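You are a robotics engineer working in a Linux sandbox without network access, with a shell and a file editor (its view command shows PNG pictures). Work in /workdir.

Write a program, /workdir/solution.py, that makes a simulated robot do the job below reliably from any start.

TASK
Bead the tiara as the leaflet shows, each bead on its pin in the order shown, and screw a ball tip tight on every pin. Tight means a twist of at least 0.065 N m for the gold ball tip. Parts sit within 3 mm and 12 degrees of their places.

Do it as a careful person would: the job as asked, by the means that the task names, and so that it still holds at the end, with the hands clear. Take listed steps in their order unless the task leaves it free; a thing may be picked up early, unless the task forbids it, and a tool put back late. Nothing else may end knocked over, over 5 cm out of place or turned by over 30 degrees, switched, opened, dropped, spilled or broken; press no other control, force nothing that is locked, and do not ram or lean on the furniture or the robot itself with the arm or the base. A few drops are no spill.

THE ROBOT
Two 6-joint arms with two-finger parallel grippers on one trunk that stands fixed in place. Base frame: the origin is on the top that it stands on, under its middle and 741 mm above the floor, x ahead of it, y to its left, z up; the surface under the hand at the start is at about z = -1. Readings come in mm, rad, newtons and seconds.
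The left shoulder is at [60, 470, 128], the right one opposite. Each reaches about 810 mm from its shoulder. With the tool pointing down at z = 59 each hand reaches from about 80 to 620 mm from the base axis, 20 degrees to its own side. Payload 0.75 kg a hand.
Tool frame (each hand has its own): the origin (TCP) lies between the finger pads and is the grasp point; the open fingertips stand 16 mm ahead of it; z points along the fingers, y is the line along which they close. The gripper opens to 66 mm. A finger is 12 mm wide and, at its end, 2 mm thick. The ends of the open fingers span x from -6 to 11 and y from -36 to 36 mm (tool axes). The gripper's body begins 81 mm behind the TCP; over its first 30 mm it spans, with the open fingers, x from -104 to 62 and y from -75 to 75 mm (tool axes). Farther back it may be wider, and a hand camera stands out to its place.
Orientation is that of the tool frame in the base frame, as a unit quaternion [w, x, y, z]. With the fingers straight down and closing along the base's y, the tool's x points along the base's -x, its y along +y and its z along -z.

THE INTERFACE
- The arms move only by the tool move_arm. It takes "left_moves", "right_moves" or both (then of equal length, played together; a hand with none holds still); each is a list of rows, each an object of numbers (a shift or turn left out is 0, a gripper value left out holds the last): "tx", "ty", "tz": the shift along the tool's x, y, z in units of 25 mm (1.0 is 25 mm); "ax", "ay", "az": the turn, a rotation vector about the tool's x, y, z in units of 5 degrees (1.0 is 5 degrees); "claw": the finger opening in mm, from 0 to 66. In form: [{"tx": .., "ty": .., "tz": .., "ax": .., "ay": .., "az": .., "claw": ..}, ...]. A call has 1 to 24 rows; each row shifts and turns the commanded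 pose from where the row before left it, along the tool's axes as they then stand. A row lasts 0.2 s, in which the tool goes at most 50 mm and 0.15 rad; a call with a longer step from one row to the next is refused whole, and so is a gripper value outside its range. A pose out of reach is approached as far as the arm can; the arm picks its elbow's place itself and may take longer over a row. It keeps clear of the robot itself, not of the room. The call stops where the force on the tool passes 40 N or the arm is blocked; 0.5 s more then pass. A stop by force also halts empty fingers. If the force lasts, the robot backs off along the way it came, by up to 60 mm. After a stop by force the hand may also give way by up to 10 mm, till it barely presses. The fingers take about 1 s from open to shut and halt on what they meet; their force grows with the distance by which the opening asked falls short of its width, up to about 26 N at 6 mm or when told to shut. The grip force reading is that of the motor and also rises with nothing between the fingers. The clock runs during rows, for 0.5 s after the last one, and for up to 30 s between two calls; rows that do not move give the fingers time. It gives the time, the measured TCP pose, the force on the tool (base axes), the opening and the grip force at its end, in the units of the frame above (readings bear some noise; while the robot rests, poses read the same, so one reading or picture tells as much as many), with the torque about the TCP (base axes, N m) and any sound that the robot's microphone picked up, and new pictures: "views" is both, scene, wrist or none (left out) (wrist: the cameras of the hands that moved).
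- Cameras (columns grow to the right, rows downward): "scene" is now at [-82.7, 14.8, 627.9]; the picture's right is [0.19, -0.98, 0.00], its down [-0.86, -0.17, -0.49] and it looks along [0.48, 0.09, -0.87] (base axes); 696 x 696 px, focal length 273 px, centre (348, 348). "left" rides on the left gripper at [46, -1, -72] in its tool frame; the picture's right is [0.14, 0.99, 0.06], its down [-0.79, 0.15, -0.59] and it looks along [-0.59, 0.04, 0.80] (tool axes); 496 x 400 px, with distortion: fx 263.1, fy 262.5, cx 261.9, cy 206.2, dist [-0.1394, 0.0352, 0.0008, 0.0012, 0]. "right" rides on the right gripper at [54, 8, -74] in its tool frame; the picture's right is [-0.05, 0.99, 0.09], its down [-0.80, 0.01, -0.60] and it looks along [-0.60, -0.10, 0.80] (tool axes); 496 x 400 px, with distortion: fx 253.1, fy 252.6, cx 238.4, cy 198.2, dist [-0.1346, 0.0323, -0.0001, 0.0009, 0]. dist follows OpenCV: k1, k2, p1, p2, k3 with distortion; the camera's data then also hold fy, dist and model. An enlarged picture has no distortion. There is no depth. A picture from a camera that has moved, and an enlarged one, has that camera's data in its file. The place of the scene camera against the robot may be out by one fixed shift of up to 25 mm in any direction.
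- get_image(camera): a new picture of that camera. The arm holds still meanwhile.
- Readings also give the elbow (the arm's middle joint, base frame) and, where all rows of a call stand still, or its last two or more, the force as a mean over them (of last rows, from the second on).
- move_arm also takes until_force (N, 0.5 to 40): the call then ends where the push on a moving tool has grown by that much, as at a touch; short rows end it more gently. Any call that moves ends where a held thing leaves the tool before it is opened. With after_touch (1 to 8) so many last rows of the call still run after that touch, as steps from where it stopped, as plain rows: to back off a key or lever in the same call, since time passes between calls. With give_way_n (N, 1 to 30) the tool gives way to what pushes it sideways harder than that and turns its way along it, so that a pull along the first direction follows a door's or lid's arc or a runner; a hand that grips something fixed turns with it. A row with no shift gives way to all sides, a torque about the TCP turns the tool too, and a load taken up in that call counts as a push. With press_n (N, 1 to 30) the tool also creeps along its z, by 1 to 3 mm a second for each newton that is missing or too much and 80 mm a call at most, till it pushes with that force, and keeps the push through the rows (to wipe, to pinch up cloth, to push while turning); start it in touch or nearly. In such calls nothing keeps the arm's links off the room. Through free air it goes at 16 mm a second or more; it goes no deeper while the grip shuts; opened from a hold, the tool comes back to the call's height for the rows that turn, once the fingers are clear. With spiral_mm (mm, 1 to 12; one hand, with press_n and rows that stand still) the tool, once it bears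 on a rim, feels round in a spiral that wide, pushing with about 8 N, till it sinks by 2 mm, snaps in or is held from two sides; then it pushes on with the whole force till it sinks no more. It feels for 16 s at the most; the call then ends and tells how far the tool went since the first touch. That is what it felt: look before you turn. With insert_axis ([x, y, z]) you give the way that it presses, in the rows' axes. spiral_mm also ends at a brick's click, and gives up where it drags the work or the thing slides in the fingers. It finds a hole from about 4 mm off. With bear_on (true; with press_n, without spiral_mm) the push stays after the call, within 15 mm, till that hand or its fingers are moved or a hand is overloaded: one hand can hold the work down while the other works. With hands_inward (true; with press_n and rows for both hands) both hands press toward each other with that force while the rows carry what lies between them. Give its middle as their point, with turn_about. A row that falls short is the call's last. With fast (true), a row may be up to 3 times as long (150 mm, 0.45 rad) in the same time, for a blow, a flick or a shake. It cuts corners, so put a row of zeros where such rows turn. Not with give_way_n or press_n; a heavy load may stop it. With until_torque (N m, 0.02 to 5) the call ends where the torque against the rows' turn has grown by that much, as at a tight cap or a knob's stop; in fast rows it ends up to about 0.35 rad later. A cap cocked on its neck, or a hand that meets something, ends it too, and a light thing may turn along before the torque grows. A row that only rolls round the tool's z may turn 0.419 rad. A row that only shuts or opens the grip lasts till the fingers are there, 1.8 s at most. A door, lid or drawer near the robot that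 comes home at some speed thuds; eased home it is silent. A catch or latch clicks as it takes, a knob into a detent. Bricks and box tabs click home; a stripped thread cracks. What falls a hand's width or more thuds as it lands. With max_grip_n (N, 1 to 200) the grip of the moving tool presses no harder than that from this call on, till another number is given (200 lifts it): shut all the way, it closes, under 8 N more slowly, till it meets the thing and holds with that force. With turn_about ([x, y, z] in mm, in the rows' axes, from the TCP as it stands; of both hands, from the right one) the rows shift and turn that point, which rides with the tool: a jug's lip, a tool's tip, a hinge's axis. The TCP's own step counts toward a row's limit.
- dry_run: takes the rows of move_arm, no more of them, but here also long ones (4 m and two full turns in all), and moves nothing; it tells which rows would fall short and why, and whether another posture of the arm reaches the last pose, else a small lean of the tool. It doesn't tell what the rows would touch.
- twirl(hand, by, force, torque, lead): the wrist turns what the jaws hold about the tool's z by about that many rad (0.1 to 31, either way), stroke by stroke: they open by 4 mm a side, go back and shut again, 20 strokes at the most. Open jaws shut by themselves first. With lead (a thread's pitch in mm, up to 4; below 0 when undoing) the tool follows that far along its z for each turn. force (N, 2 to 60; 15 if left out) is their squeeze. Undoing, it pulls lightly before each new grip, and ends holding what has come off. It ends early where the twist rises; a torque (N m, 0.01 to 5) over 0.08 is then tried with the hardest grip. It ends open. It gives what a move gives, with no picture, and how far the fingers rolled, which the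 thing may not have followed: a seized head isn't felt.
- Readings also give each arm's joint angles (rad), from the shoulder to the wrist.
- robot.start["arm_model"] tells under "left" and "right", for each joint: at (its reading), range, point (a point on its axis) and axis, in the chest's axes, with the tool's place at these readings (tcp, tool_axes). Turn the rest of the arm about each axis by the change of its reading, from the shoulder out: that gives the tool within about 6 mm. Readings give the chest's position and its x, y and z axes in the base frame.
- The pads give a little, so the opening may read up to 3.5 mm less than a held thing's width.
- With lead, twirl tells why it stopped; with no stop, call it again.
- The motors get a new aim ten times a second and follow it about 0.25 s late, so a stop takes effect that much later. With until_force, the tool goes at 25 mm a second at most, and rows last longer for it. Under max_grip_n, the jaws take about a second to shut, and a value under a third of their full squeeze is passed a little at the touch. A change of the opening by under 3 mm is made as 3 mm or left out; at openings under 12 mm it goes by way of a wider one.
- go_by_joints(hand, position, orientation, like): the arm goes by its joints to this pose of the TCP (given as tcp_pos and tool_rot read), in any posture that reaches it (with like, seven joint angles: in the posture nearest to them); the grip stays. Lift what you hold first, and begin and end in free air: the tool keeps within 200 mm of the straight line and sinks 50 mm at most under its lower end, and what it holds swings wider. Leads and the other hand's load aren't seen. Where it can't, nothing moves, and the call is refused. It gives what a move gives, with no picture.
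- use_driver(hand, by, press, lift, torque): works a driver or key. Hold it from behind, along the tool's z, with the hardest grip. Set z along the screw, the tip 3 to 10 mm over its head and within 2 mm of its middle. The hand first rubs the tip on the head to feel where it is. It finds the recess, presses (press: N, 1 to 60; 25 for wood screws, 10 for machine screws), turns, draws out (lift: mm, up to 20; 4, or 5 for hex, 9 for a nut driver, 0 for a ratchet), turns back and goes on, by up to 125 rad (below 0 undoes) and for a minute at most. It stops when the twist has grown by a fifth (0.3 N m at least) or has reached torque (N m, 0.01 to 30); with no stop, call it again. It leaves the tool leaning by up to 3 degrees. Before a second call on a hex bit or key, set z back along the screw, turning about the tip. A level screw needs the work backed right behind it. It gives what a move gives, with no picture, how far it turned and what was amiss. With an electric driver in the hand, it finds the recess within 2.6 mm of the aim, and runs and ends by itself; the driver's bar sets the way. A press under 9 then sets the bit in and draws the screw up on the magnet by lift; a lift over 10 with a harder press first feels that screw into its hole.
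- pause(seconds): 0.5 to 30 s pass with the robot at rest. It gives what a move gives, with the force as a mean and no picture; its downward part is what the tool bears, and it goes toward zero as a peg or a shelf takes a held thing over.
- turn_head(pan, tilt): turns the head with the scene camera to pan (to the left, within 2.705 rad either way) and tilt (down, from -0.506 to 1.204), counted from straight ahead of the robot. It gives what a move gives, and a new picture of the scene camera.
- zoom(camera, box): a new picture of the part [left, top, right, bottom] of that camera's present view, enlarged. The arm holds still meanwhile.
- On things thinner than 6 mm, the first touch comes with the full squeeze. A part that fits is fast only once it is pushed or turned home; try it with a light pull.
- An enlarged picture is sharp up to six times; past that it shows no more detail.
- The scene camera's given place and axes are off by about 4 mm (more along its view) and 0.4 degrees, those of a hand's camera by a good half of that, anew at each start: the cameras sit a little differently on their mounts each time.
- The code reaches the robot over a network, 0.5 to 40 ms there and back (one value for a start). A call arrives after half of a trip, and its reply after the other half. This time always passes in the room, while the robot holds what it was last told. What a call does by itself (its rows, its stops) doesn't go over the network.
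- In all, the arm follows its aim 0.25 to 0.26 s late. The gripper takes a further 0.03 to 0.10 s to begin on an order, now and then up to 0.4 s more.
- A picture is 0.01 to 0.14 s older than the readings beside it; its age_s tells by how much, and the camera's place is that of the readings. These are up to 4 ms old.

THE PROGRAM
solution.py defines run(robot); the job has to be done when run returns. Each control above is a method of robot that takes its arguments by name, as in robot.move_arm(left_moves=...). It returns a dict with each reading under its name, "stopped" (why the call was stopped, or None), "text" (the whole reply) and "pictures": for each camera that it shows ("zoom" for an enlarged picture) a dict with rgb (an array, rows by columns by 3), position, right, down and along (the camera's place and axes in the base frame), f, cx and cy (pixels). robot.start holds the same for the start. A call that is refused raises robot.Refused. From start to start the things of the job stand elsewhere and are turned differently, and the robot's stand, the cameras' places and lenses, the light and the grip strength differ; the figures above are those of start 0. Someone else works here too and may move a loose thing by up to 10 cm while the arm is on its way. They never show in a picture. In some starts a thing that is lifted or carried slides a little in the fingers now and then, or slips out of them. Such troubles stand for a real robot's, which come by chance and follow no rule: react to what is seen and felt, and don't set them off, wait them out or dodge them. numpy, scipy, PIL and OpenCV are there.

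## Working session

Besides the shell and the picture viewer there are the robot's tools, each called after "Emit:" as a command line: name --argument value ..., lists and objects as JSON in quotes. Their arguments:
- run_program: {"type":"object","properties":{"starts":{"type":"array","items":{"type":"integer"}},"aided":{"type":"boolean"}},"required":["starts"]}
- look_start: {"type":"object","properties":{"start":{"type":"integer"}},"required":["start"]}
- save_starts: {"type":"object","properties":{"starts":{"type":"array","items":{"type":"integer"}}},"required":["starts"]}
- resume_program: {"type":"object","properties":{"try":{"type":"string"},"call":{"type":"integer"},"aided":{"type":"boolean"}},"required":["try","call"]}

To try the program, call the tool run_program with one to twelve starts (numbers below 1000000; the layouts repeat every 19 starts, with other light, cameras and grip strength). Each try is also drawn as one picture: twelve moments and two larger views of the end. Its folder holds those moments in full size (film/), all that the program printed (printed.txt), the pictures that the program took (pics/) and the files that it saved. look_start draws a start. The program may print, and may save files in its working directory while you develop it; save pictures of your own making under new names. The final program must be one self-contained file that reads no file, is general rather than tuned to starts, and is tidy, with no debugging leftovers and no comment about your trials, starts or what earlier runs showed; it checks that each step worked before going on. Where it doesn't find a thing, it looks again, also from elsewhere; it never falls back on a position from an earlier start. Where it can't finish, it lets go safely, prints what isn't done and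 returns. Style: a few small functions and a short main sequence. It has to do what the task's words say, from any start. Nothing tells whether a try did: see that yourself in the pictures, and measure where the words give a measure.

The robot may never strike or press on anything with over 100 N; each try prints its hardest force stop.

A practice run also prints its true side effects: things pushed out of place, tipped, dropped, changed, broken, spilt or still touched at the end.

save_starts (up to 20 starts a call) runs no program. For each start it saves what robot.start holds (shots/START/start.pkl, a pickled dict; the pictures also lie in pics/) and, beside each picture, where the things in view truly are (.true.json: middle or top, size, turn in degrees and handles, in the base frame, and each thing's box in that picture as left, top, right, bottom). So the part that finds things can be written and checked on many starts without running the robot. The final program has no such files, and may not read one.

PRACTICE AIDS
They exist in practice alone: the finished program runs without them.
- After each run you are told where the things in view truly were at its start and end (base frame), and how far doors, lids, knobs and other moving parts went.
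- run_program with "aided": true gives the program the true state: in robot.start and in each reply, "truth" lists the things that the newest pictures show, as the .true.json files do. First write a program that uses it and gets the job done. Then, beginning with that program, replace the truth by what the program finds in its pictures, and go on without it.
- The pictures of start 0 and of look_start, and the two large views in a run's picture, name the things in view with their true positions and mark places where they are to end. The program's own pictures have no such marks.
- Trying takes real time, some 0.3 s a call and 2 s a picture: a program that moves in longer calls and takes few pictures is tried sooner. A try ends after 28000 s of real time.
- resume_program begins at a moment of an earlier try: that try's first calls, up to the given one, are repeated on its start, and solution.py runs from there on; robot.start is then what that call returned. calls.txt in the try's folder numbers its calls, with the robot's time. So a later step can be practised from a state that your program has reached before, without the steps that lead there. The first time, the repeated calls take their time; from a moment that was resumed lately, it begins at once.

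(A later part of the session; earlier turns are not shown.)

```bash
cd /workdir && cat src/h_mount.py src/i_main.py; cat dbg.py log.py b.sh lg.sh pe.py dev.py
```

```text
# ---------------------------------------------------------------- threading and screwing

SCREW_GRIP = np.array([0.7, 0, 8.5])
TWIST = 0.085
STANDOFF = 16


def follow_tiara(cell, view):
    """Bring the tiara's pose up to date by a close view; tells how well it fits."""
    tiara, scale = cell.tiara, view.px_per_mm(cell.tiara.pose.p + UP * 30)
    now = Pose([*tiara.pose.p[:2], cell.bench.board.p[2]], turn(UP * rotvec(tiara.pose.R)[2]))
    pose, share = best(view.fit(tiara, start, scale * np.array([2, 1.5, 1, 0.7, 0.6]), [3, 3, 0.4, 0.002, 0.002, 0.03])
                       for start in (now, view.align(tiara, now, 8)))
    if share > 0.3:
        tiara.pose = pose
    return share


def strokes(cell, arm, pin, seat, kind):
    """Each clear screwing stroke round a pin, as its cost, the tool's axes at its start and its angle; best first."""
    ways = cell.bench.stances(arm, Pose(seat), 0, SCREW_GRIP - UP, span(kind), pin, STANDOFF + 6)
    ways = sorted(((arm.chain.inverse(pose)[5] * arm.chain.sense, cost, pose) for cost, pose in ways), key=first)
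    return sorted(((0.2 * max(cost for _, cost, _ in ways[i:j + 1]) - min(end[0] - start[0], 4.5) + 0.01 * (j - i), start[2].R, end[0] - start[0])
                   for i, start in enumerate(ways) for j, end in enumerate(ways)
                   if j > i + 1 and end[0] - start[0] < (j - i + 0.5) * np.radians(15)), key=first)


def mounting(cell, arm, pin, held):
    """The axes with which a tool can put a held part on a pin, and the angle that it is free to roll from there; or None."""
    kind, tilt = held.kind, tilt_of(held.pose.axis)
    seat = cell.tiara.seat(pin, len(pin.stack), kind)
    if held.crosswise or not kind.is_bead and abs(tilt) > 5:
        return None
    if not kind.is_bead:
        return next(((R, arc) for _, R, arc in strokes(cell, arm, pin, seat, kind)), None)
    rise = cell.tiara.end(pin)[2] + kind.height / 2 + STANDOFF + 3 - seat[2]
    return next(((pose.R, 0) for _, pose in cell.bench.stances(arm, Pose(seat), tilt, held.pose.p, span(kind), pin, rise)), None)


def plan(cell, part, pin):
    """Arm, pose and opening for taking a part, and whether it can then go straight to its pin; roomy grips come first."""
    kind, spots, upright = part.kind, cell.bench.clearings(cell.arms, part), part.pose.axis[2] > 0.9
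    ends = {**LEANS, "pin": 0} if upright or kind.reach > 1.2 * kind.radius else LEANS
    for slack, leeway in ((9, 0), (5, 0), (5, 3), (5, 8)):
        grips = list(holds(cell, part, range(-90, 91, 6) if kind.is_bead else range(-138, 139, 6), slack, leeway))
        grips += [] if upright else sorted(crosswise_holds(cell, part, slack, leeway), key=first)[:6]
        for _, end, (arm, pose, opening) in sorted(((cost + ends[end], end, grip) for cost, *grip in grips for end in ends), key=first):
            held = Held(part, pose)
            if (mounting(cell, arm, pin, held) if end == "pin" else placing(cell, arm, held, end, spots)) is not None:
                return arm, pose, opening, end == "pin"
    raise Setback(f"no hand can take the {kind.name}")


def fetch(cell, kind, pin):
    """Get a part into a hand that can put it on a pin, setting it upright or handing it over on the way if need be."""
    part = locate(cell, kind, cell.tiara.pose(pin.foot * [1, 8, 0]))
    for _ in range(7):
        arm, pose, opening, direct = plan(cell, part, pin)
        if take(cell, arm, part, pose, opening):
            if direct:
                return arm
            set_down(cell, arm)
            part = locate(cell, kind, cell.bench.loose[-1].pose.p)
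    raise Setback(f"the {kind.name} cannot be brought to the {pin.name} pin")


def engagement(cell, arm, pin):
    """How far a pin's end has gone into the held part."""
    return cell.tiara.end(pin)[2] + arm.held.kind.height / 2 - arm.tool(arm.held.pose.p)[2]


def enter(cell, arm, pin, nudge):
    """From above a pin, lower the held part onto its end by sight; gives the tool's pose for the moment they meet."""
    tiara, held = cell.tiara, arm.held
    view = arm.look(tiara.end(pin) + UP * 6, 45)
    follow_held(arm, view)
    if follow_tiara(cell, view) <= 0.3:
        raise Setback("the tiara is not where it was")
    R = turn(np.cross(arm.tool.R @ held.pose.axis, UP)) @ arm.tool.R
    meeting = Pose(tiara.end(pin) + UP * held.kind.height / 2 + nudge * unit(np.cross(R[:, 1], UP)) - R @ held.pose.p, R)
    for height in (9, 5.5, 3.5, 2):
        arm.glide(meeting.moved(UP * height))
    arm.glide(meeting.moved(UP * -5.5), touching=True)
    return meeting


def slide_home(cell, arm, pin, meeting):
    """Lower a bead down its pin; tells whether it went all the way."""
    kind = arm.held.kind
    way = cell.tiara.end(pin)[2] + kind.height / 2 - cell.tiara.seat(pin, len(pin.stack), kind)[2] - 1.5
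    for asked, further in ((5.5, 10), (10, way)):
        if engagement(cell, arm, pin) < asked - 3.5:
            return False
        arm.glide(meeting.moved(UP * -further), touching=True)
    return engagement(cell, arm, pin) > way - 6


def start_thread(cell, arm, pin, arc):
    """Give a ball tip its first turn, if it is seen to sit on the pin's end; tells whether it does."""
    kind, seat = arm.held.kind, cell.tiara.seat(pin, len(pin.stack), arm.held.kind)
    follow_held(arm, arm.look(seat, 25))
    if length(arm.tool(arm.held.pose.p) - seat) > 2.2:
        return False
    stroke, _ = arm.roll(min(arc, 2.6), until_torque=TWIST)
    arm.grip(span(kind))
    arm.roll(-stroke)
    return True


def mount(cell, arm, pin):
    """Put the held part on a pin and let it go."""
    held, kind = arm.held, arm.held.kind
    R, arc = mounting(cell, arm, pin, held) or (None, None)
    if R is None:
        raise Setback(f"the {kind.name} is held badly for the {pin.name} pin")
    cell.go(arm, Pose(cell.tiara.end(pin) + UP * (kind.height / 2 + STANDOFF) - R @ held.pose.p, R))
    for nudge in (0, 0, 1.3, -1.3):
        meeting = enter(cell, arm, pin, nudge)
        if slide_home(cell, arm, pin, meeting) if kind.is_bead else start_thread(cell, arm, pin, arc):
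            arm.grip(span(kind))
            arm.held = None
            pin.stack.append(kind)
            return
        arm.glide(meeting.moved(UP * (STANDOFF - 2)))
    raise Setback(f"the {kind.name} does not go onto the {pin.name} pin")


def sight_top(cell, arm, pin):
    """Where the uppermost part on a pin is seen to be, or None if it is not there."""
    kind, seat = pin.stack[-1], cell.tiara.seat(pin, len(pin.stack) - 1)
    view = arm.look(seat, 22)
    pose, share = best(kind.fit(view, start, [3, 3, 0.1], 0.01) for start in (Pose(seat), view.align(kind, Pose(seat), 5)))
    if share > 0.3 and kind.colour_shows(view, view.project(pose.p), view.px_per_mm(seat), arm.grey, expected=True):
        return pose.p


def is_on(cell, pin):
    """Whether the uppermost part that is thought to be on a pin is seen there from one of two sides."""
    seat = cell.tiara.seat(pin, len(pin.stack) - 1)
    return any(sight_top(cell, arm, pin) is not None for arm in circle(cell, seat, pin, 2))


def straddle(cell, arm, pin, R):
    """Centre the open fingers on the ball tip of a pin."""
    tiara, place = cell.tiara, len(pin.stack) - 1
    seen = sight_top(cell, arm, pin)
    if seen is None:
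        raise Setback(f"the ball tip is not seen on the {pin.name} pin")
    tiara.pose = tiara.pose.moved((seen - tiara.seat(pin, place)) * [1, 1, 0])
    goal = Pose(tiara.seat(pin, place) - UP * 0.6 - R @ SCREW_GRIP, R)
    for _ in range(3):
        if length((goal.p - arm.tool.p) @ R / [1.0, 1.5, 1.8]) > 1 or angle(R[:, 0], arm.tool.R[:, 0]) > 0.1:
            arm.glide(goal)


def tighten(cell, pin):
    """Screw the ball tip of a pin down, stroke by stroke, till it has withstood the twist twice."""
    kind, seat = pin.stack[-1], cell.tiara.seat(pin, len(pin.stack) - 1)
    ways = [(cost + length(arm.tool.p - seat), arm, R, arc) for arm in cell.arms for cost, R, arc in strokes(cell, arm, pin, seat, kind)[:1]]
    if not ways:
        raise Setback(f"no hand can turn the ball tip of the {pin.name} pin")
    (_, arm, R, arc), turned, stops = min(ways, key=first), 0.0, 0
    if length(arm.tool.p - seat) > 18:
        cell.go(arm, Pose(seat + UP * HOVER - R @ SCREW_GRIP, R), span(kind))
        straddle(cell, arm, pin, R)
    while turned < 12 * np.pi:
        straddle(cell, arm, pin, R)
        arm.grip(0)
        stroke, stopped = arm.roll(arc, until_torque=TWIST)
        gripped, stops = abs(arm.opening - 2 * kind.radius + 1) < 2.5, (stops + 1) * stopped
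        arm.grip(span(kind))
        if stops > 1 and stroke < 0.5 and gripped:
            return
        arm.roll(-stroke)
        turned += max(stroke, 1)
    raise Setback(f"the ball tip of the {pin.name} pin does not get tight")


def withdraw(cell, arm):
    """Lift a hand straight up till it is clear of the floor and of any pin under it."""
    at = arm.tool.p
    tops = [end[2] + 30 for end in map(cell.tiara.end, cell.tiara.pins) if length((end - at)[:2]) < 25]
    height = max([cell.bench.floor(at)[2] + 35, *tops]) - at[2]
    if height > 3:
        arm.rise(height)


# ---------------------------------------------------------------- the job

STEPS = [("centre", "purple bead"), ("left outer", "blue bead"), ("left inner", "red bead"), ("right inner", "red bead"), ("right outer", "blue bead"),
         ("right inner", "white bead"), ("centre", "white bead"), ("left inner", "white bead"), ("centre", "red bead"), ("centre", "blue bead"),
         ("left inner", "ball tip"), ("right inner", "ball tip"), ("right outer", "ball tip"), ("left outer", "ball tip"), ("centre", "ball tip")]


def let_go(cell):
    """Get both hands empty and clear of the work."""
    for arm in cell.arms:
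        if arm.held and arm.opening < 2 * arm.held.kind.radius - 5:
            arm.held = None
        if not arm.held and arm.opening < 20:
            arm.grip(23)
        withdraw(cell, arm)
        if arm.held:
            set_down(cell, arm)
    cell.park(cell.arms)


def put_on(cell, pin, kind):
    """One attempt to get a part onto a pin."""
    arm = fetch(cell, kind, pin)
    mount(cell, arm, pin)
    if kind.is_bead:
        seen = sight_top(cell, arm, pin)
        withdraw(cell, arm)
        if seen is None:
            raise Setback(f"the {kind.name} is not seen on the {pin.name} pin")


def do_step(cell, pin, kind):
    """Put a part on a pin, and tighten it if it is a ball tip; after a setback, look afresh and try again."""
    below = list(pin.stack)
    for attempt in range(8):
        try:
            if attempt:
                let_go(cell)
                pin.stack = below + [kind]
                cell.survey()
            if not attempt or not is_on(cell, pin):
                pin.stack = list(below)
                put_on(cell, pin, kind)
            if not kind.is_bead:
                tighten(cell, pin)
                for arm in cell.arms:
                    withdraw(cell, arm)
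            return
        except Setback as setback:
            print(f"{kind.name} for the {pin.name} pin: {setback}")
    raise Setback("it was tried too often")


def run(robot):
    cell, left = Cell(robot), list(STEPS)
    try:
        cell.get_ready()
        while left:
            name, kind = left[0]
            do_step(cell, next(pin for pin in cell.tiara.pins if pin.name == name), cell.kinds[kind])
            left.pop(0)
    except (Setback, robot.Refused) as setback:
        print(f"Stopped: {setback}")
    try:
        let_go(cell)
    except (Setback, robot.Refused) as setback:
        print(f"The hands are not put away: {setback}")
    print("Not done: " + ", ".join(f"{kind} on the {name} pin" for name, kind in left) if left else "The tiara is finished.")


# ---- development only
import pickle, time, os, sys
TRUTH = [None]; CALLS = [0]
np.set_printoptions(precision=2, suppress=True, linewidth=170)
_N = [0]
def _save(view, tag, **k):
    n = f"v{_N[0]:03d}_{tag}"; _N[0] += 1; view.name = n
    pic = dict(view.pic); cv2.imwrite(n + ".png", pic.pop("rgb")[:, :, ::-1])
    pic.update(k, cam=(view.camera.p, view.camera.R), hidden=np.packbits(view.hidden > 0)); pickle.dump(pic, open(n + ".pkl", "wb"))
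_vi = View.__init__
def _vinit(self, picture, camera): _vi(self, picture, camera); self.pic = picture
View.__init__ = _vinit
_look = Arm.look
def _lk(self, point, radius):
    v = _look(self, point, radius)
    _save(v, self.side[0] + '_' + sys._getframe(1).f_code.co_name, q=self.q, side=self.side, opening=self.opening, tool=(self.tool.p, self.tool.R), eye=(self.eye.p, self.eye.R), point=point, grey=self.grey,
          held=self.held and (self.held.kind.name, self.held.pose.p, self.held.pose.R), truth=TRUTH[0], caller=sys._getframe(1).f_code.co_name, tiara=(CELL.tiara.pose.p, CELL.tiara.pose.R, CELL.tiara.size, [[k.name for k in p.stack] for p in CELL.tiara.pins]))
    return v
Arm.look = _lk
_ci = Cell.__init__
def _cinit(self, robot):
    global CELL
    CELL = self; _ci(self, robot)
Cell.__init__ = _cinit
_ov = Cell.overlook
def _over(self, point, radius):
    v = _ov(self, point, radius); _save(v, "s", point=point); return v
Cell.overlook = _over
def state(c):
    return dict(tiara=(c.tiara.pose.p.tolist(), rotvec(c.tiara.pose.R).tolist(), float(c.tiara.size)), leaflet=(c.bench.leaflet.pose.p.tolist(), rotvec(c.bench.leaflet.pose.R).tolist()),
                arms=[((a.nominal.at - a.chain.at).tolist(), a.eye.p.tolist(), rotvec(a.eye.R).tolist(), a.grey.tolist()) for a in c.arms])
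def restore(c, s):
    P = lambda p, r: Pose(p, turn(r))
    c.tiara.pose, c.tiara.size, c.bench.leaflet.pose = P(*s["tiara"][:2]), s["tiara"][2], P(*s["leaflet"])
    c.bench.kit = c.tiara.pose
    for a, (o, p, r, g) in zip(c.arms, s["arms"]): a.chain, a.eye, a.grey = Chain(c.robot.start, a.side, np.array(o)), P(p, r), np.array(g)
def resumed(robot, startfile, statefile):
    now = robot.start; s = pickle.load(open(startfile, 'rb')); s.update({k: v for k, v in now.items() if k != 'pictures'}); robot.start = s
    c = Cell(robot); restore(c, pickle.load(open(statefile, 'rb'))); c.kinds = {name: Kind(name, c.tiara.size) for name in KINDS}
    return c
def show(arm,tag):
    r=arm.reply; s=arm.side; print(tag,'tool',arm.tool.p,'roll',round(arm.q[5],2),'open',arm.opening,'grip',r[s+'_grip_force'],'F',r[s+'_contact_force'],'T',r[s+'_torque'],'t',r['time'])
def extra(r): return ' | '.join(l for l in r['text'].split('\n') if not l.startswith(('left_','right_','chest','head','time')))


def L(*a):
    with open('log.txt', 'a') as f: _print(f"[{CALLS[0]} v{_N[0]-1} {time.time()-T0:.0f}s]", *a, file=f)
_print = print
def print(*a, **k):
    _print(f"[{CALLS[0]}]", *a, **k); L('!!', *a)
T0 = time.time()
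def hook_robot(robot):
    def wrap(name):
        f = getattr(robot, name)
        def g(**k):
            CALLS[0] += 1; r = f(**k)
            if name == 'zoom': TRUTH[0] = r.get('truth')
            if name == 'move_arm':
                e = extra(r)
                if r['stopped'] and 'torque grew' not in r['stopped'] or any(w in e for w in ('reach', 'short', 'sound', 'thud', 'click', 'crack')): L('   reply:', e[:260])
            return r
        return g
    class R:
        start, Refused = robot.start, robot.Refused
    for n in ('zoom', 'move_arm', 'turn_head', 'pause'): setattr(R, n, staticmethod(wrap(n)))
    return R
def true_of(name, p):
    ts = [t for t in TRUTH[0] or [] if t['name'].endswith(name) and length(np.subtract(t['centre'], p)) < 30]
    t = min(ts, key=lambda t: length(np.subtract(t['centre'], p)), default=None)
    return t and f"true{np.subtract(t['centre'], p).round(1)} tilt {t.get('tilt')} yaw {t['yaw']}"
def azel(a): return f"lean {np.degrees(angle(a, UP)):.0f} az {np.degrees(np.arctan2(a[1], a[0])):.0f}"
def W(name, after, before=None):
    f = globals()[name]
    def g(*a, **k):
        b = before(*a, **k) if before else None
        r = f(*a, **k); after(r, b, *a, **k); return r
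    globals()[name] = g
_learn = Part.learn
def _ln(self, view, pixel):
    r = _learn(self, view, pixel)
    if r:
        L('  learn', self.kind.name[:4], f"{FIT[0]:.2f}", self.pose.p.round(1), azel(self.pose.axis), f"lead {self.lead:.2f}", true_of(self.kind.name, self.pose.p))
    else: L('  NO FIT', f"{FIT[0]:.2f}")
    return r
Part.learn = _ln
W('watch', lambda r, b, cell, arm, part: r or L('  NOT SEEN', part.kind.name, part.pose.p, true_of(part.kind.name, part.pose.p)))
W('plan', lambda r, b, cell, part, pin: L(' plan', r[0].side, f"tilt {tilt_of(r[1].R[2]):.0f} phi {tilt_of(Held(part, r[1]).pose.axis):.0f} open {r[2]:.0f}", 'direct' if r[3] else 'stage', 'CROSS' * bool(Held(part, r[1]).crosswise)))
W('take', lambda r, b, cell, arm, *a: L(' take', r, r and (arm.held.pose.p.round(1), arm.opening, arm.reply[arm.side + '_grip_force'])))
W('follow_held', lambda r, b, arm, view: L(f"  held {r:.2f}", arm.held.pose.p.round(1), 'moved', (arm.held.pose.p - b).round(1), azel(arm.tool.R @ arm.held.pose.axis), true_of(arm.held.kind.name, arm.tool(arm.held.pose.p))), lambda arm, view: arm.held.pose.p)
W('follow_tiara', lambda r, b, cell, view: L(f"  tiara {r:.2f} moved", (cell.tiara.pose.p - b.p).round(1), f"{np.degrees(rotvec(cell.tiara.pose.R @ b.R.T)[2]):.1f}", true_of('band', cell.tiara.pose(np.array([-15, 0, 46]) * cell.tiara.size))), lambda cell, view: cell.tiara.pose)
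W('set_down', lambda r, b, cell, arm: L(' set down', cell.bench.loose[-1].pose.p.round(1), azel(arm.tool.R @ b.pose.axis)), lambda cell, arm: arm.held)
W('enter', lambda r, b, cell, arm, pin, nudge: L('  enter', nudge, 'misses', *[m.round(1) for m in MISS[-3:]], 'F', arm.reply[arm.side + '_contact_force']))
W('slide_home', lambda r, b, cell, arm, pin, m: L('  slide', r, *[m.round(1) for m in MISS[-2:]], 'F', arm.reply[arm.side + '_contact_force']))
W('start_thread', lambda r, b, cell, arm, pin, m: L('  start', r, 'off', (b(arm.held.pose.p) - cell.tiara.seat(pin, len(pin.stack), arm.held.kind)).round(1) @ np.eye(3)), lambda cell, arm, pin, m: arm.tool)
W('sight_top', lambda r, b, cell, arm, pin: L('  top', None if r is None else ((r - cell.tiara.seat(pin, len(pin.stack) - 1)).round(1), 'in tool', arm.tool.inverse()(r).round(1)), f"{FIT[0]:.2f}", true_of(pin.stack[-1].name, cell.tiara.seat(pin, len(pin.stack) - 1))))
W('do_step', lambda *a: None, lambda cell, pin, kind: L('STEP', kind.name, pin.name))
MISS, FIT = [], [0]
_best = best
def best(fits):
    r = _best(fits); FIT[0] = r[1]; return r
_glide = Arm.glide
def _gl(self, goal, *a, **k):
    _glide(self, goal, *a, **k); MISS.append(self.tool.p - goal.p)
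Arm.glide = _gl
_roll = Arm.roll
def _rl(self, by, **k):
    p = self.tool.p; r = _roll(self, by, **k)
    if by > 0: L(f"  stroke {np.degrees(r[0]):.0f}/{np.degrees(by):.0f}", 'STOP' * r[1], 'drift', (self.tool.p - p).round(1), 'w', self.opening, 'F', self.reply[self.side + '_contact_force'], 'T', self.reply[self.side + '_torque'][2])
    return r
Arm.roll = _rl
_survey = Cell.survey
def _sur(self):
    _survey(self); pickle.dump(state(self), open('state.pkl', 'wb')); L('survey', [(p.kind.name[:4], *p.pose.p.round().astype(int).tolist()) for p in self.bench.loose])
Cell.survey = _sur
_cal = Cell.calibrate
def _cl(self):
    _cal(self); L('calibrated', self.tiara.pose.p, round(self.tiara.size, 3), *[np.degrees(a.nominal.at - a.chain.at).round(1) for a in self.arms])
Cell.calibrate = _cl
_run = run
def run(robot):
    pickle.dump(robot.start, open('start.pkl', 'wb')); _run(hook_robot(robot)); L('END')
#!/bin/bash
cd /workdir; cat src/*.py "$@" > solution.py; python3 -c "exec(compile(open('solution.py').read(),'solution.py','exec'))" && wc -l solution.py
#!/bin/bash
# lg.sh run firstcall lastcall [exclude-regex]
awk -v a=$2 -v b=$3 '{n=substr($1,2)+0; if(n>=a&&n<=b)print}' /workdir/runs/$(printf %03d $1)_*/log.txt | grep -Ev "${4:-^$}" | sed -E 's/array//g; s/ +/ /g; s/\[ /[/g; s/ \]/]/g; s/\.0\b//g' | cut -c1-${W:-170}
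# views round the pin in question, with the believed pin end (from the next view's tiara pose)
from col import *
run=int(sys.argv[1]); ims=[]; R=float(os.environ.get('R',17))
for n in sys.argv[2:]:
    f=glob.glob(f'/workdir/runs/{run:03d}_*/v{int(n):03d}_*.pkl')[0]; v=lv(f[:-4]); p=v.pic
    nx=load(glob.glob(f'/workdir/runs/{run:03d}_*/v{int(n)+1:03d}_*.pkl')[0][:-4]); T=(nx if 'tiara' in nx and p['caller']=='enter' else p)['tiara']
    t=Tiara(); t.pose,t.size=Pose(T[0],T[1]),T[2]; pt=min((t.end(q) for q in t.pins),key=lambda e:length(e-p['point']))
    c=v.project(pt+UP*4); s=v.px_per_mm(pt)*R/150
    M=np.array([[s,0,c[0]-150*s],[0,s,c[1]-150*s]]); im=cv2.warpAffine(p['rgb'][:,:,::-1],M,(300,300),flags=cv2.INTER_CUBIC|cv2.WARP_INVERSE_MAP)
    im=(255*(im/255.)**0.7).astype(np.uint8); cv2.putText(im,f.split('/')[-1][:-4],(3,14),0,0.5,(0,255,255),1)
    cv2.drawMarker(im,tuple(((v.project(pt)-c)/s+150).round().astype(int).tolist()),(0,255,0),0,9); ims.append(im)
while len(ims)%5: ims.append(ims[0]*0)
cv2.imwrite('/workdir/pics/a.png',np.vstack([np.hstack(ims[i:i+5]) for i in range(0,len(ims),5)]))
import glob,os,sys,pickle,time
for f in sorted(glob.glob('/workdir/src/*.py')): exec(compile(open(f).read(),f,'exec'))
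np.set_printoptions(precision=2, suppress=True, linewidth=160)
from mont import mont
def load(n):
    p=pickle.load(open(n+'.pkl','rb')); p['rgb']=cv2.imread(n+'.png')[:,:,::-1].copy(); return p
def lv(n):
    p=load(n); v=View(p,Pose(*p['cam']) if 'cam' in p else camera_of(p)); v.pic=p; return v
class FakeRobot:
    def __init__(s,path): s.start=pickle.load(open(path,'rb'))
def draw(view,thing=None,pose=None,reach=3,k=2,crop=None,gamma=1,im=None):
    if im is None:
        im=cv2.resize(np.clip(np.exp(view.log)-15,0,255)[:,:,::-1],None,fx=k,fy=k,interpolation=cv2.INTER_CUBIC)
        im=(255*(np.clip(im,0,255)/255.)**gamma).astype(np.uint8).copy()
    if thing is None: return im
    pts,nrm,tn=thing.outline(view,pose); u=view.project(pts)
    if len(u):
        m,s=view.edges(u,nrm,tn,reach)
        for p,a,b in zip(u,m,s): cv2.circle(im,tuple(int(round(x*16)) for x in (p+.5)*k-.5),16,(0,255,0) if abs(a)<1 and b>.05 else (255,0,255),-1,cv2.LINE_AA,4)
    if crop is not None and len(u):
        c=((u.max(0)+u.min(0))/2*k); h=(u.max(0)-u.min(0)).max()*k*crop/2
        im=cv2.getRectSubPix(im,(int(2*h),int(2*h)),(float(c[0]),float(c[1])))
    return im
```

```bash
cd /workdir && cat col.py pv.py pz.py rp.py ed.py sim.py; ls runs | tail -5; ls runs/024*/ | grep enter | grep png | tr '\n' ' '; ls runs/023*/ | grep enter | grep png | tr '\n' ' '
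```

```text
from dev import *
def views(run,pat='[lr]_*'):
    d=glob.glob(f'/workdir/runs/{run:03d}_*')[0]
    for f in sorted(glob.glob(f'{d}/v???_{pat}.pkl')):
        v=lv(f[:-4]); v.name=f.split('/')[-1][:-4]; v.hidden=np.unpackbits(v.pic['hidden'])[:v.hidden.size].reshape(v.hidden.shape)*255; yield v
def kname(n): return next((k for k in KINDS if n.endswith(k)),None)
def truth_at(v,point,r=14):
    ts=[t for t in v.pic['truth'] or [] if kname(t['name']) and length(np.subtract(t['centre'],point))<r]
    return min(ts,key=lambda t:length(np.subtract(t['centre'],point)),default=None)
if __name__=='__main__':
  for v in views(int(sys.argv[1])):
    p=v.pic
    if p['caller'] not in('watch','sight_top'): continue
    t=truth_at(v,p['point'],20)
    if not t: continue
    k=Kind(kname(t['name']),p['tiara'][2]); b=t['box'] if 'box' in t else None
    pose=v.align(k,Pose(p['point']),8,v.camera.R.T[:2]); pixel=v.project(pose.p); scale=v.px_per_mm(pose.p)
    rings = np.multiply.outer([0, 0.15, 0.3, 0.45, 0.6, 0.7], lathe([(1, 0)], 16)[:, :2])
    colours = v.sample(v.log, pixel + rings * k.radius * scale); body=colours[3:].reshape(-1,3)
    looks = np.r_[hue(body) - p['grey'], 0.4 * (colours[:5, :, 2].max() - np.median(body[:, 2]))]
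    print(v.name,k.name,looks,'d',round(length(looks-k.looks),2),'lim',round(.15+.35*length(k.looks),2),k.colour_shows(v,pixel,scale,p['grey']),'grey',p['grey'],'n',len(list(k.spots(v,p['point'],p['grey']))))
import sys,glob,cv2,numpy as np
from mont import mont
run=glob.glob(f'/workdir/runs/{int(sys.argv[1]):03d}_*')[0]
ims=[]
for n in sys.argv[2:]:
    f=glob.glob(f'{run}/v{int(n):03d}_*.png')[0]; im=cv2.imread(f)
    im=(255*(im/255.)**0.7).astype(np.uint8); im=cv2.resize(im,(372,300)) if im.shape[0]!=im.shape[1] else cv2.resize(im,(300,300))
    im=cv2.copyMakeBorder(im,0,0,0,372-im.shape[1],cv2.BORDER_CONSTANT)
    cv2.putText(im,f.split('/')[-1][:-4],(3,14),0,0.5,(0,255,255),1); ims.append(im)
while len(ims)%4: ims.append(ims[0]*0)
cv2.imwrite('/workdir/pics/a.png',np.vstack([np.hstack(ims[i:i+4]) for i in range(0,len(ims),4)]))
# crops round the looked-at point
from col import *
run=int(sys.argv[1]); ims=[]; R=float(os.environ.get('R',13))
for n in sys.argv[2:]:
    f=glob.glob(f'/workdir/runs/{run:03d}_*/v{int(n):03d}_*.pkl')[0]; v=lv(f[:-4]); p=v.pic
    pt=p['point']
    if p['held'] and not os.environ.get('PT'): pt=Pose(*p['tool'])(p['held'][1])
    c=v.project(np.array(pt)); s=v.px_per_mm(pt)*R/150
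    M=np.array([[s,0,c[0]-150*s],[0,s,c[1]-150*s]]); im=cv2.warpAffine(p['rgb'][:,:,::-1],M,(300,300),flags=cv2.INTER_CUBIC|cv2.WARP_INVERSE_MAP)
    im=(255*(im/255.)**0.7).astype(np.uint8); cv2.putText(im,f.split('/')[-1][:-4]+f" {np.degrees(angle(unit(v.camera.p-pt),UP)):.0f}",(3,14),0,0.5,(0,255,255),1); ims.append(im)
while len(ims)%5: ims.append(ims[0]*0)
cv2.imwrite('/workdir/pics/a.png',np.vstack([np.hstack(ims[i:i+5]) for i in range(0,len(ims),5)]))
# replay watch / sight_top views of a run through the present code
from col import *
run=int(sys.argv[1]); lo,hi=(int(x) for x in sys.argv[2:4]) if len(sys.argv)>2 else (0,9999); d=glob.glob(f'/workdir/runs/{run:03d}_*')[0]
c=Cell(FakeRobot(d+'/start.pkl')); part=None; out=[]
azel=lambda a:f"{np.degrees(angle(a,UP)):.0f}/{np.degrees(np.arctan2(a[1],a[0])):.0f}"
for v in views(run):
    p=v.pic
    if p['caller'] not in('watch','sight_top') or not lo<=int(v.name[1:4])<=hi: continue
    T=p['tiara']; c.tiara.pose=c.bench.kit=Pose(T[0],T[1]); c.tiara.size=T[2]; K={n:Kind(n,T[2]) for n in KINDS}
    for pin,s in zip(c.tiara.pins,T[3]): pin.stack=[K[n] for n in s]
    arm=c.arms[p['side']=='right']; arm.grey=p['grey']; arm.look=lambda *a:v
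    if p['caller']=='sight_top':
        pin=min(c.tiara.pins,key=lambda q:length((c.tiara.end(q)-p['point'])[:2])); r=sight_top(c,arm,pin)
        if r is None: print('\n',v.name,pin.stack[-1].name,'NOT ON',end='')
        continue
    t=truth_at(v,p['point'],25)
    if not t: continue
    if part is None or part.kind.name!=kname(t['name']) or length(part.pose.p-p['point'])>25 or len(part.sightings)>3: part=Part(K[kname(t['name'])],p['point']); print('\n',v.name[:4],part.kind.name,t.get('tilt'),t['yaw']-90,end=': ')
    ok=watch(c,arm,part); print(f"{azel(part.pose.axis)} L{part.lead:.2f}" if ok else 'MISS',(np.subtract(t['centre'],part.pose.p)).round(0),end=' | ')
def sub(f,a,b):
    f='/workdir/'+f; s=open(f).read(); assert s.count(a)==1,(f,a,s.count(a)); open(f,'w').write(s.replace(a,b))
def between(f,a,b,new):
    f='/workdir/'+f; s=open(f).read(); i=s.index(a); j=s.index(b,i) if b else len(s); open(f,'w').write(s[:i]+new+s[j:])
from data import *
import dev, io, contextlib
G=dev.__dict__
def kname(n): return {'gold ball tip':'ball tip'}.get(n, ' '.join(n.split()[-2:]))
def world(n):
    T,V,tr,shift,sh=setup(n)
    if not any('band' in t['name'] for t in tr):
        d=[np.array(t['centre'])-T.pose(np.array(p)*T.size) for t in tr for k,p in (('yellow',[-41,-236,6.5]),('green',[-101,236,8])) if k in t['name']]
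        if d:
            d=np.mean(d,0)*[1,1,0]; T.pose=T.pose.moved(d); V['mid'].camera=V['mid'].camera.moved(d)
        else: print('no fix for',n)
    r=FakeRobot(f'/workdir/shots/{n}/start.pkl'); c=Cell(r)
    c.tiara.pose,c.tiara.size=T.pose,T.size; c.bench.kit=T.pose; c.kinds={k:Kind(k,T.size) for k in KINDS}
    c.find_leaflet(V['mid']); parts=[]
    for t in tr:
        k=kname(t['name'])
        if k in KINDS:
            p=Part(c.kinds[k],t['centre']); R=np.array(t['axes']).T if 'axes' in t else None
            tilt=np.radians(t.get('tilt',0) or 0); az=t['yaw']
            ax=R[:,2] if R is not None else level(az-90)*np.sin(tilt)+UP*np.cos(tilt)
            if p.kind.is_bead and ax[2]<0: ax=-ax
            if ax[2]<.99: p.pose.R=standing(ax)
            dz=p.pose.p[2]-p.kind.depth(ax)-T.pose.p[2]; p.pose.p[2]=T.pose.p[2]+min((0,-11.5*T.size,12*T.size),key=lambda z:abs(z-dz))+p.kind.depth(ax); parts.append(p)
    c.bench.loose=parts
    for a in c.arms: a.q=a.aim=a.park
    return c
LOG=[]
def f_follow(s,path,speed=200,opening=None,touching=False):
    s.q=s.aim=path[-1]
    if opening is not None: s.opening=opening
def f_grip(s,o): s.opening=o if o else CUR[0].radius*2-1
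def f_roll(s,by,**k): s.q=s.q+np.eye(6)[5]*by*s.chain.sense; return by,False
CUR=[None]
Arm.follow=f_follow; Arm.grip=f_grip; Arm.roll=f_roll; Arm.look=lambda *a:None
def f_watch(c,a,p): p.sightings.append(0); p.lead=1; CUR[0]=p.kind; return True
G['watch']=f_watch; G['follow_held']=lambda *a:1; G['follow_tiara']=lambda *a:1; G['sight_top']=lambda c,a,pin:c.tiara.seat(pin,len(pin.stack)-1)
Cell.survey=lambda s:None
def f_start(c,a,pin,m): return True
G['start_thread']=f_start
def f_tighten(c,pin):
    k,seat=pin.stack[-1],c.tiara.seat(pin,len(pin.stack)-1); a=min(c.arms,key=lambda a:length(a.tool.p-seat)); LOG.append(f"arc{np.degrees(G['strokes'](c,a,pin,seat,k)[0][2]):.0f}")
G['tighten']=f_tighten
_take=G['take']
def f_take(c,a,p,pose,o):
    (cl,m)=a.cloud(o); gap=(c.bench.gaps(pose(cl),c.bench.columns(p))-m).min(1); gap=np.sort(gap)[:2]; gap=gap[0] if gap[0]<0 else gap[1]
    r=_take(c,a,p,pose,o); LOG.append(f"{a.side[0].upper()}{'X' if a.held.crosswise else ''}{tilt_of(a.held.pose.axis):.0f}({gap:.0f}{'n' if o<2*p.kind.radius+8 else ''})"); return r
G['take']=f_take
_sd=G['set_down']
def f_sd(c,a):
    h=a.held; hp=h.pose; _rise=a.rise; ax=[]
    def rise(x): ax.append((a.tool*hp).axis); _rise(x)
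    a.rise=rise; _sd(c,a); p=c.bench.loose[-1]; del a.rise; lean=np.degrees(angle(ax[0],UP)); LOG.append(f"down[{p.pose.p[0]:.0f},{p.pose.p[1]:.0f},{p.pose.p[2]-c.tiara.pose.p[2]:.0f};{lean:.0f}]")
    if lean>25: p.pose.R=standing(ax[0])
G['set_down']=f_sd
_sf=Bench.route
def f_route(s,arm,goal):
    p=_sf(s,arm,goal); sf=s.shortfall(arm,[arm.q]+p)
    if sf>0 or len(p)>3: LOG.append(f'<sf{sf:.0f},{len(p)}>')
    return p
Bench.route=f_route
if __name__=='__main__':
  for n in map(int,sys.argv[1:]):
    c=world(n); t0=time.time(); print('== layout',n,c.tiara.pose.p,round(c.tiara.size,2),len(c.bench.loose),len(c.bench.clearings(c.arms,None)))
    out=[]
    for name,k in STEPS:
        pin=next(p for p in c.tiara.pins if p.name==name); LOG.clear(); t1=time.time()
        try:
            G['put_on'](c,pin,c.kinds[k])
            if k=='ball tip':
                f_tighten(c,pin)
                for a in c.arms: withdraw(c,a)
        except Setback as e:
            LOG.append('!!!!! '+str(e))
            for a in c.arms: a.held=None; a.q=a.park
        out.append(f"{k[:4]}:{' '.join(LOG)}"+(f" {time.time()-t1:.0f}s" if time.time()-t1>8 else ''))
    print(' | '.join(out)); print('time',round(time.time()-t0),flush=True)
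020_start2
021_start2
022_start2
023_start2
024_start1
v029_l_enter.png v047_l_enter.png v052_l_enter.png v057_r_enter.png v075_r_enter.png v080_l_enter.png v085_l_enter.png v090_l_enter.png v095_r_enter.png v096_r_enter.png v101_l_enter.png v106_l_enter.png v131_l_enter.png v155_r_enter.png v157_r_enter.png v186_r_enter.png v188_r_enter.png v190_r_enter.png v200_l_enter.png v202_l_enter.png v204_l_enter.png v206_l_enter.png v225_l_enter.png v227_l_enter.png v229_l_enter.png v231_l_enter.png v250_l_enter.png v252_l_enter.png v254_l_enter.png v256_l_enter.png v271_l_enter.png v273_l_enter.png v275_l_enter.png v277_l_enter.png v292_l_enter.png v294_l_enter.png v304_l_enter.png v306_l_enter.png v308_l_enter.png v323_l_enter.png v344_l_enter.png v346_l_enter.png v348_l_enter.png v350_l_enter.png v383_l_enter.png v385_l_enter.png v030_l_enter.png v046_r_enter.png v051_l_enter.png v057_r_enter.png v062_r_enter.png v063_r_enter.png v076_l_enter.png v088_l_enter.png v101_l_enter.png v106_r_enter.png v180_r_enter.png v193_l_enter.png v211_r_enter.png v230_r_enter.png v232_r_enter.png v234_r_enter.png v236_r_enter.png v238_r_enter.png v240_r_enter.png 
```

```bash
cd /workdir && python3 pe.py 24 106 131 155 157 186 188 190 200 202 204 206 292 294 304 306 308 323 344 346 348
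```

```text
(no output)
```

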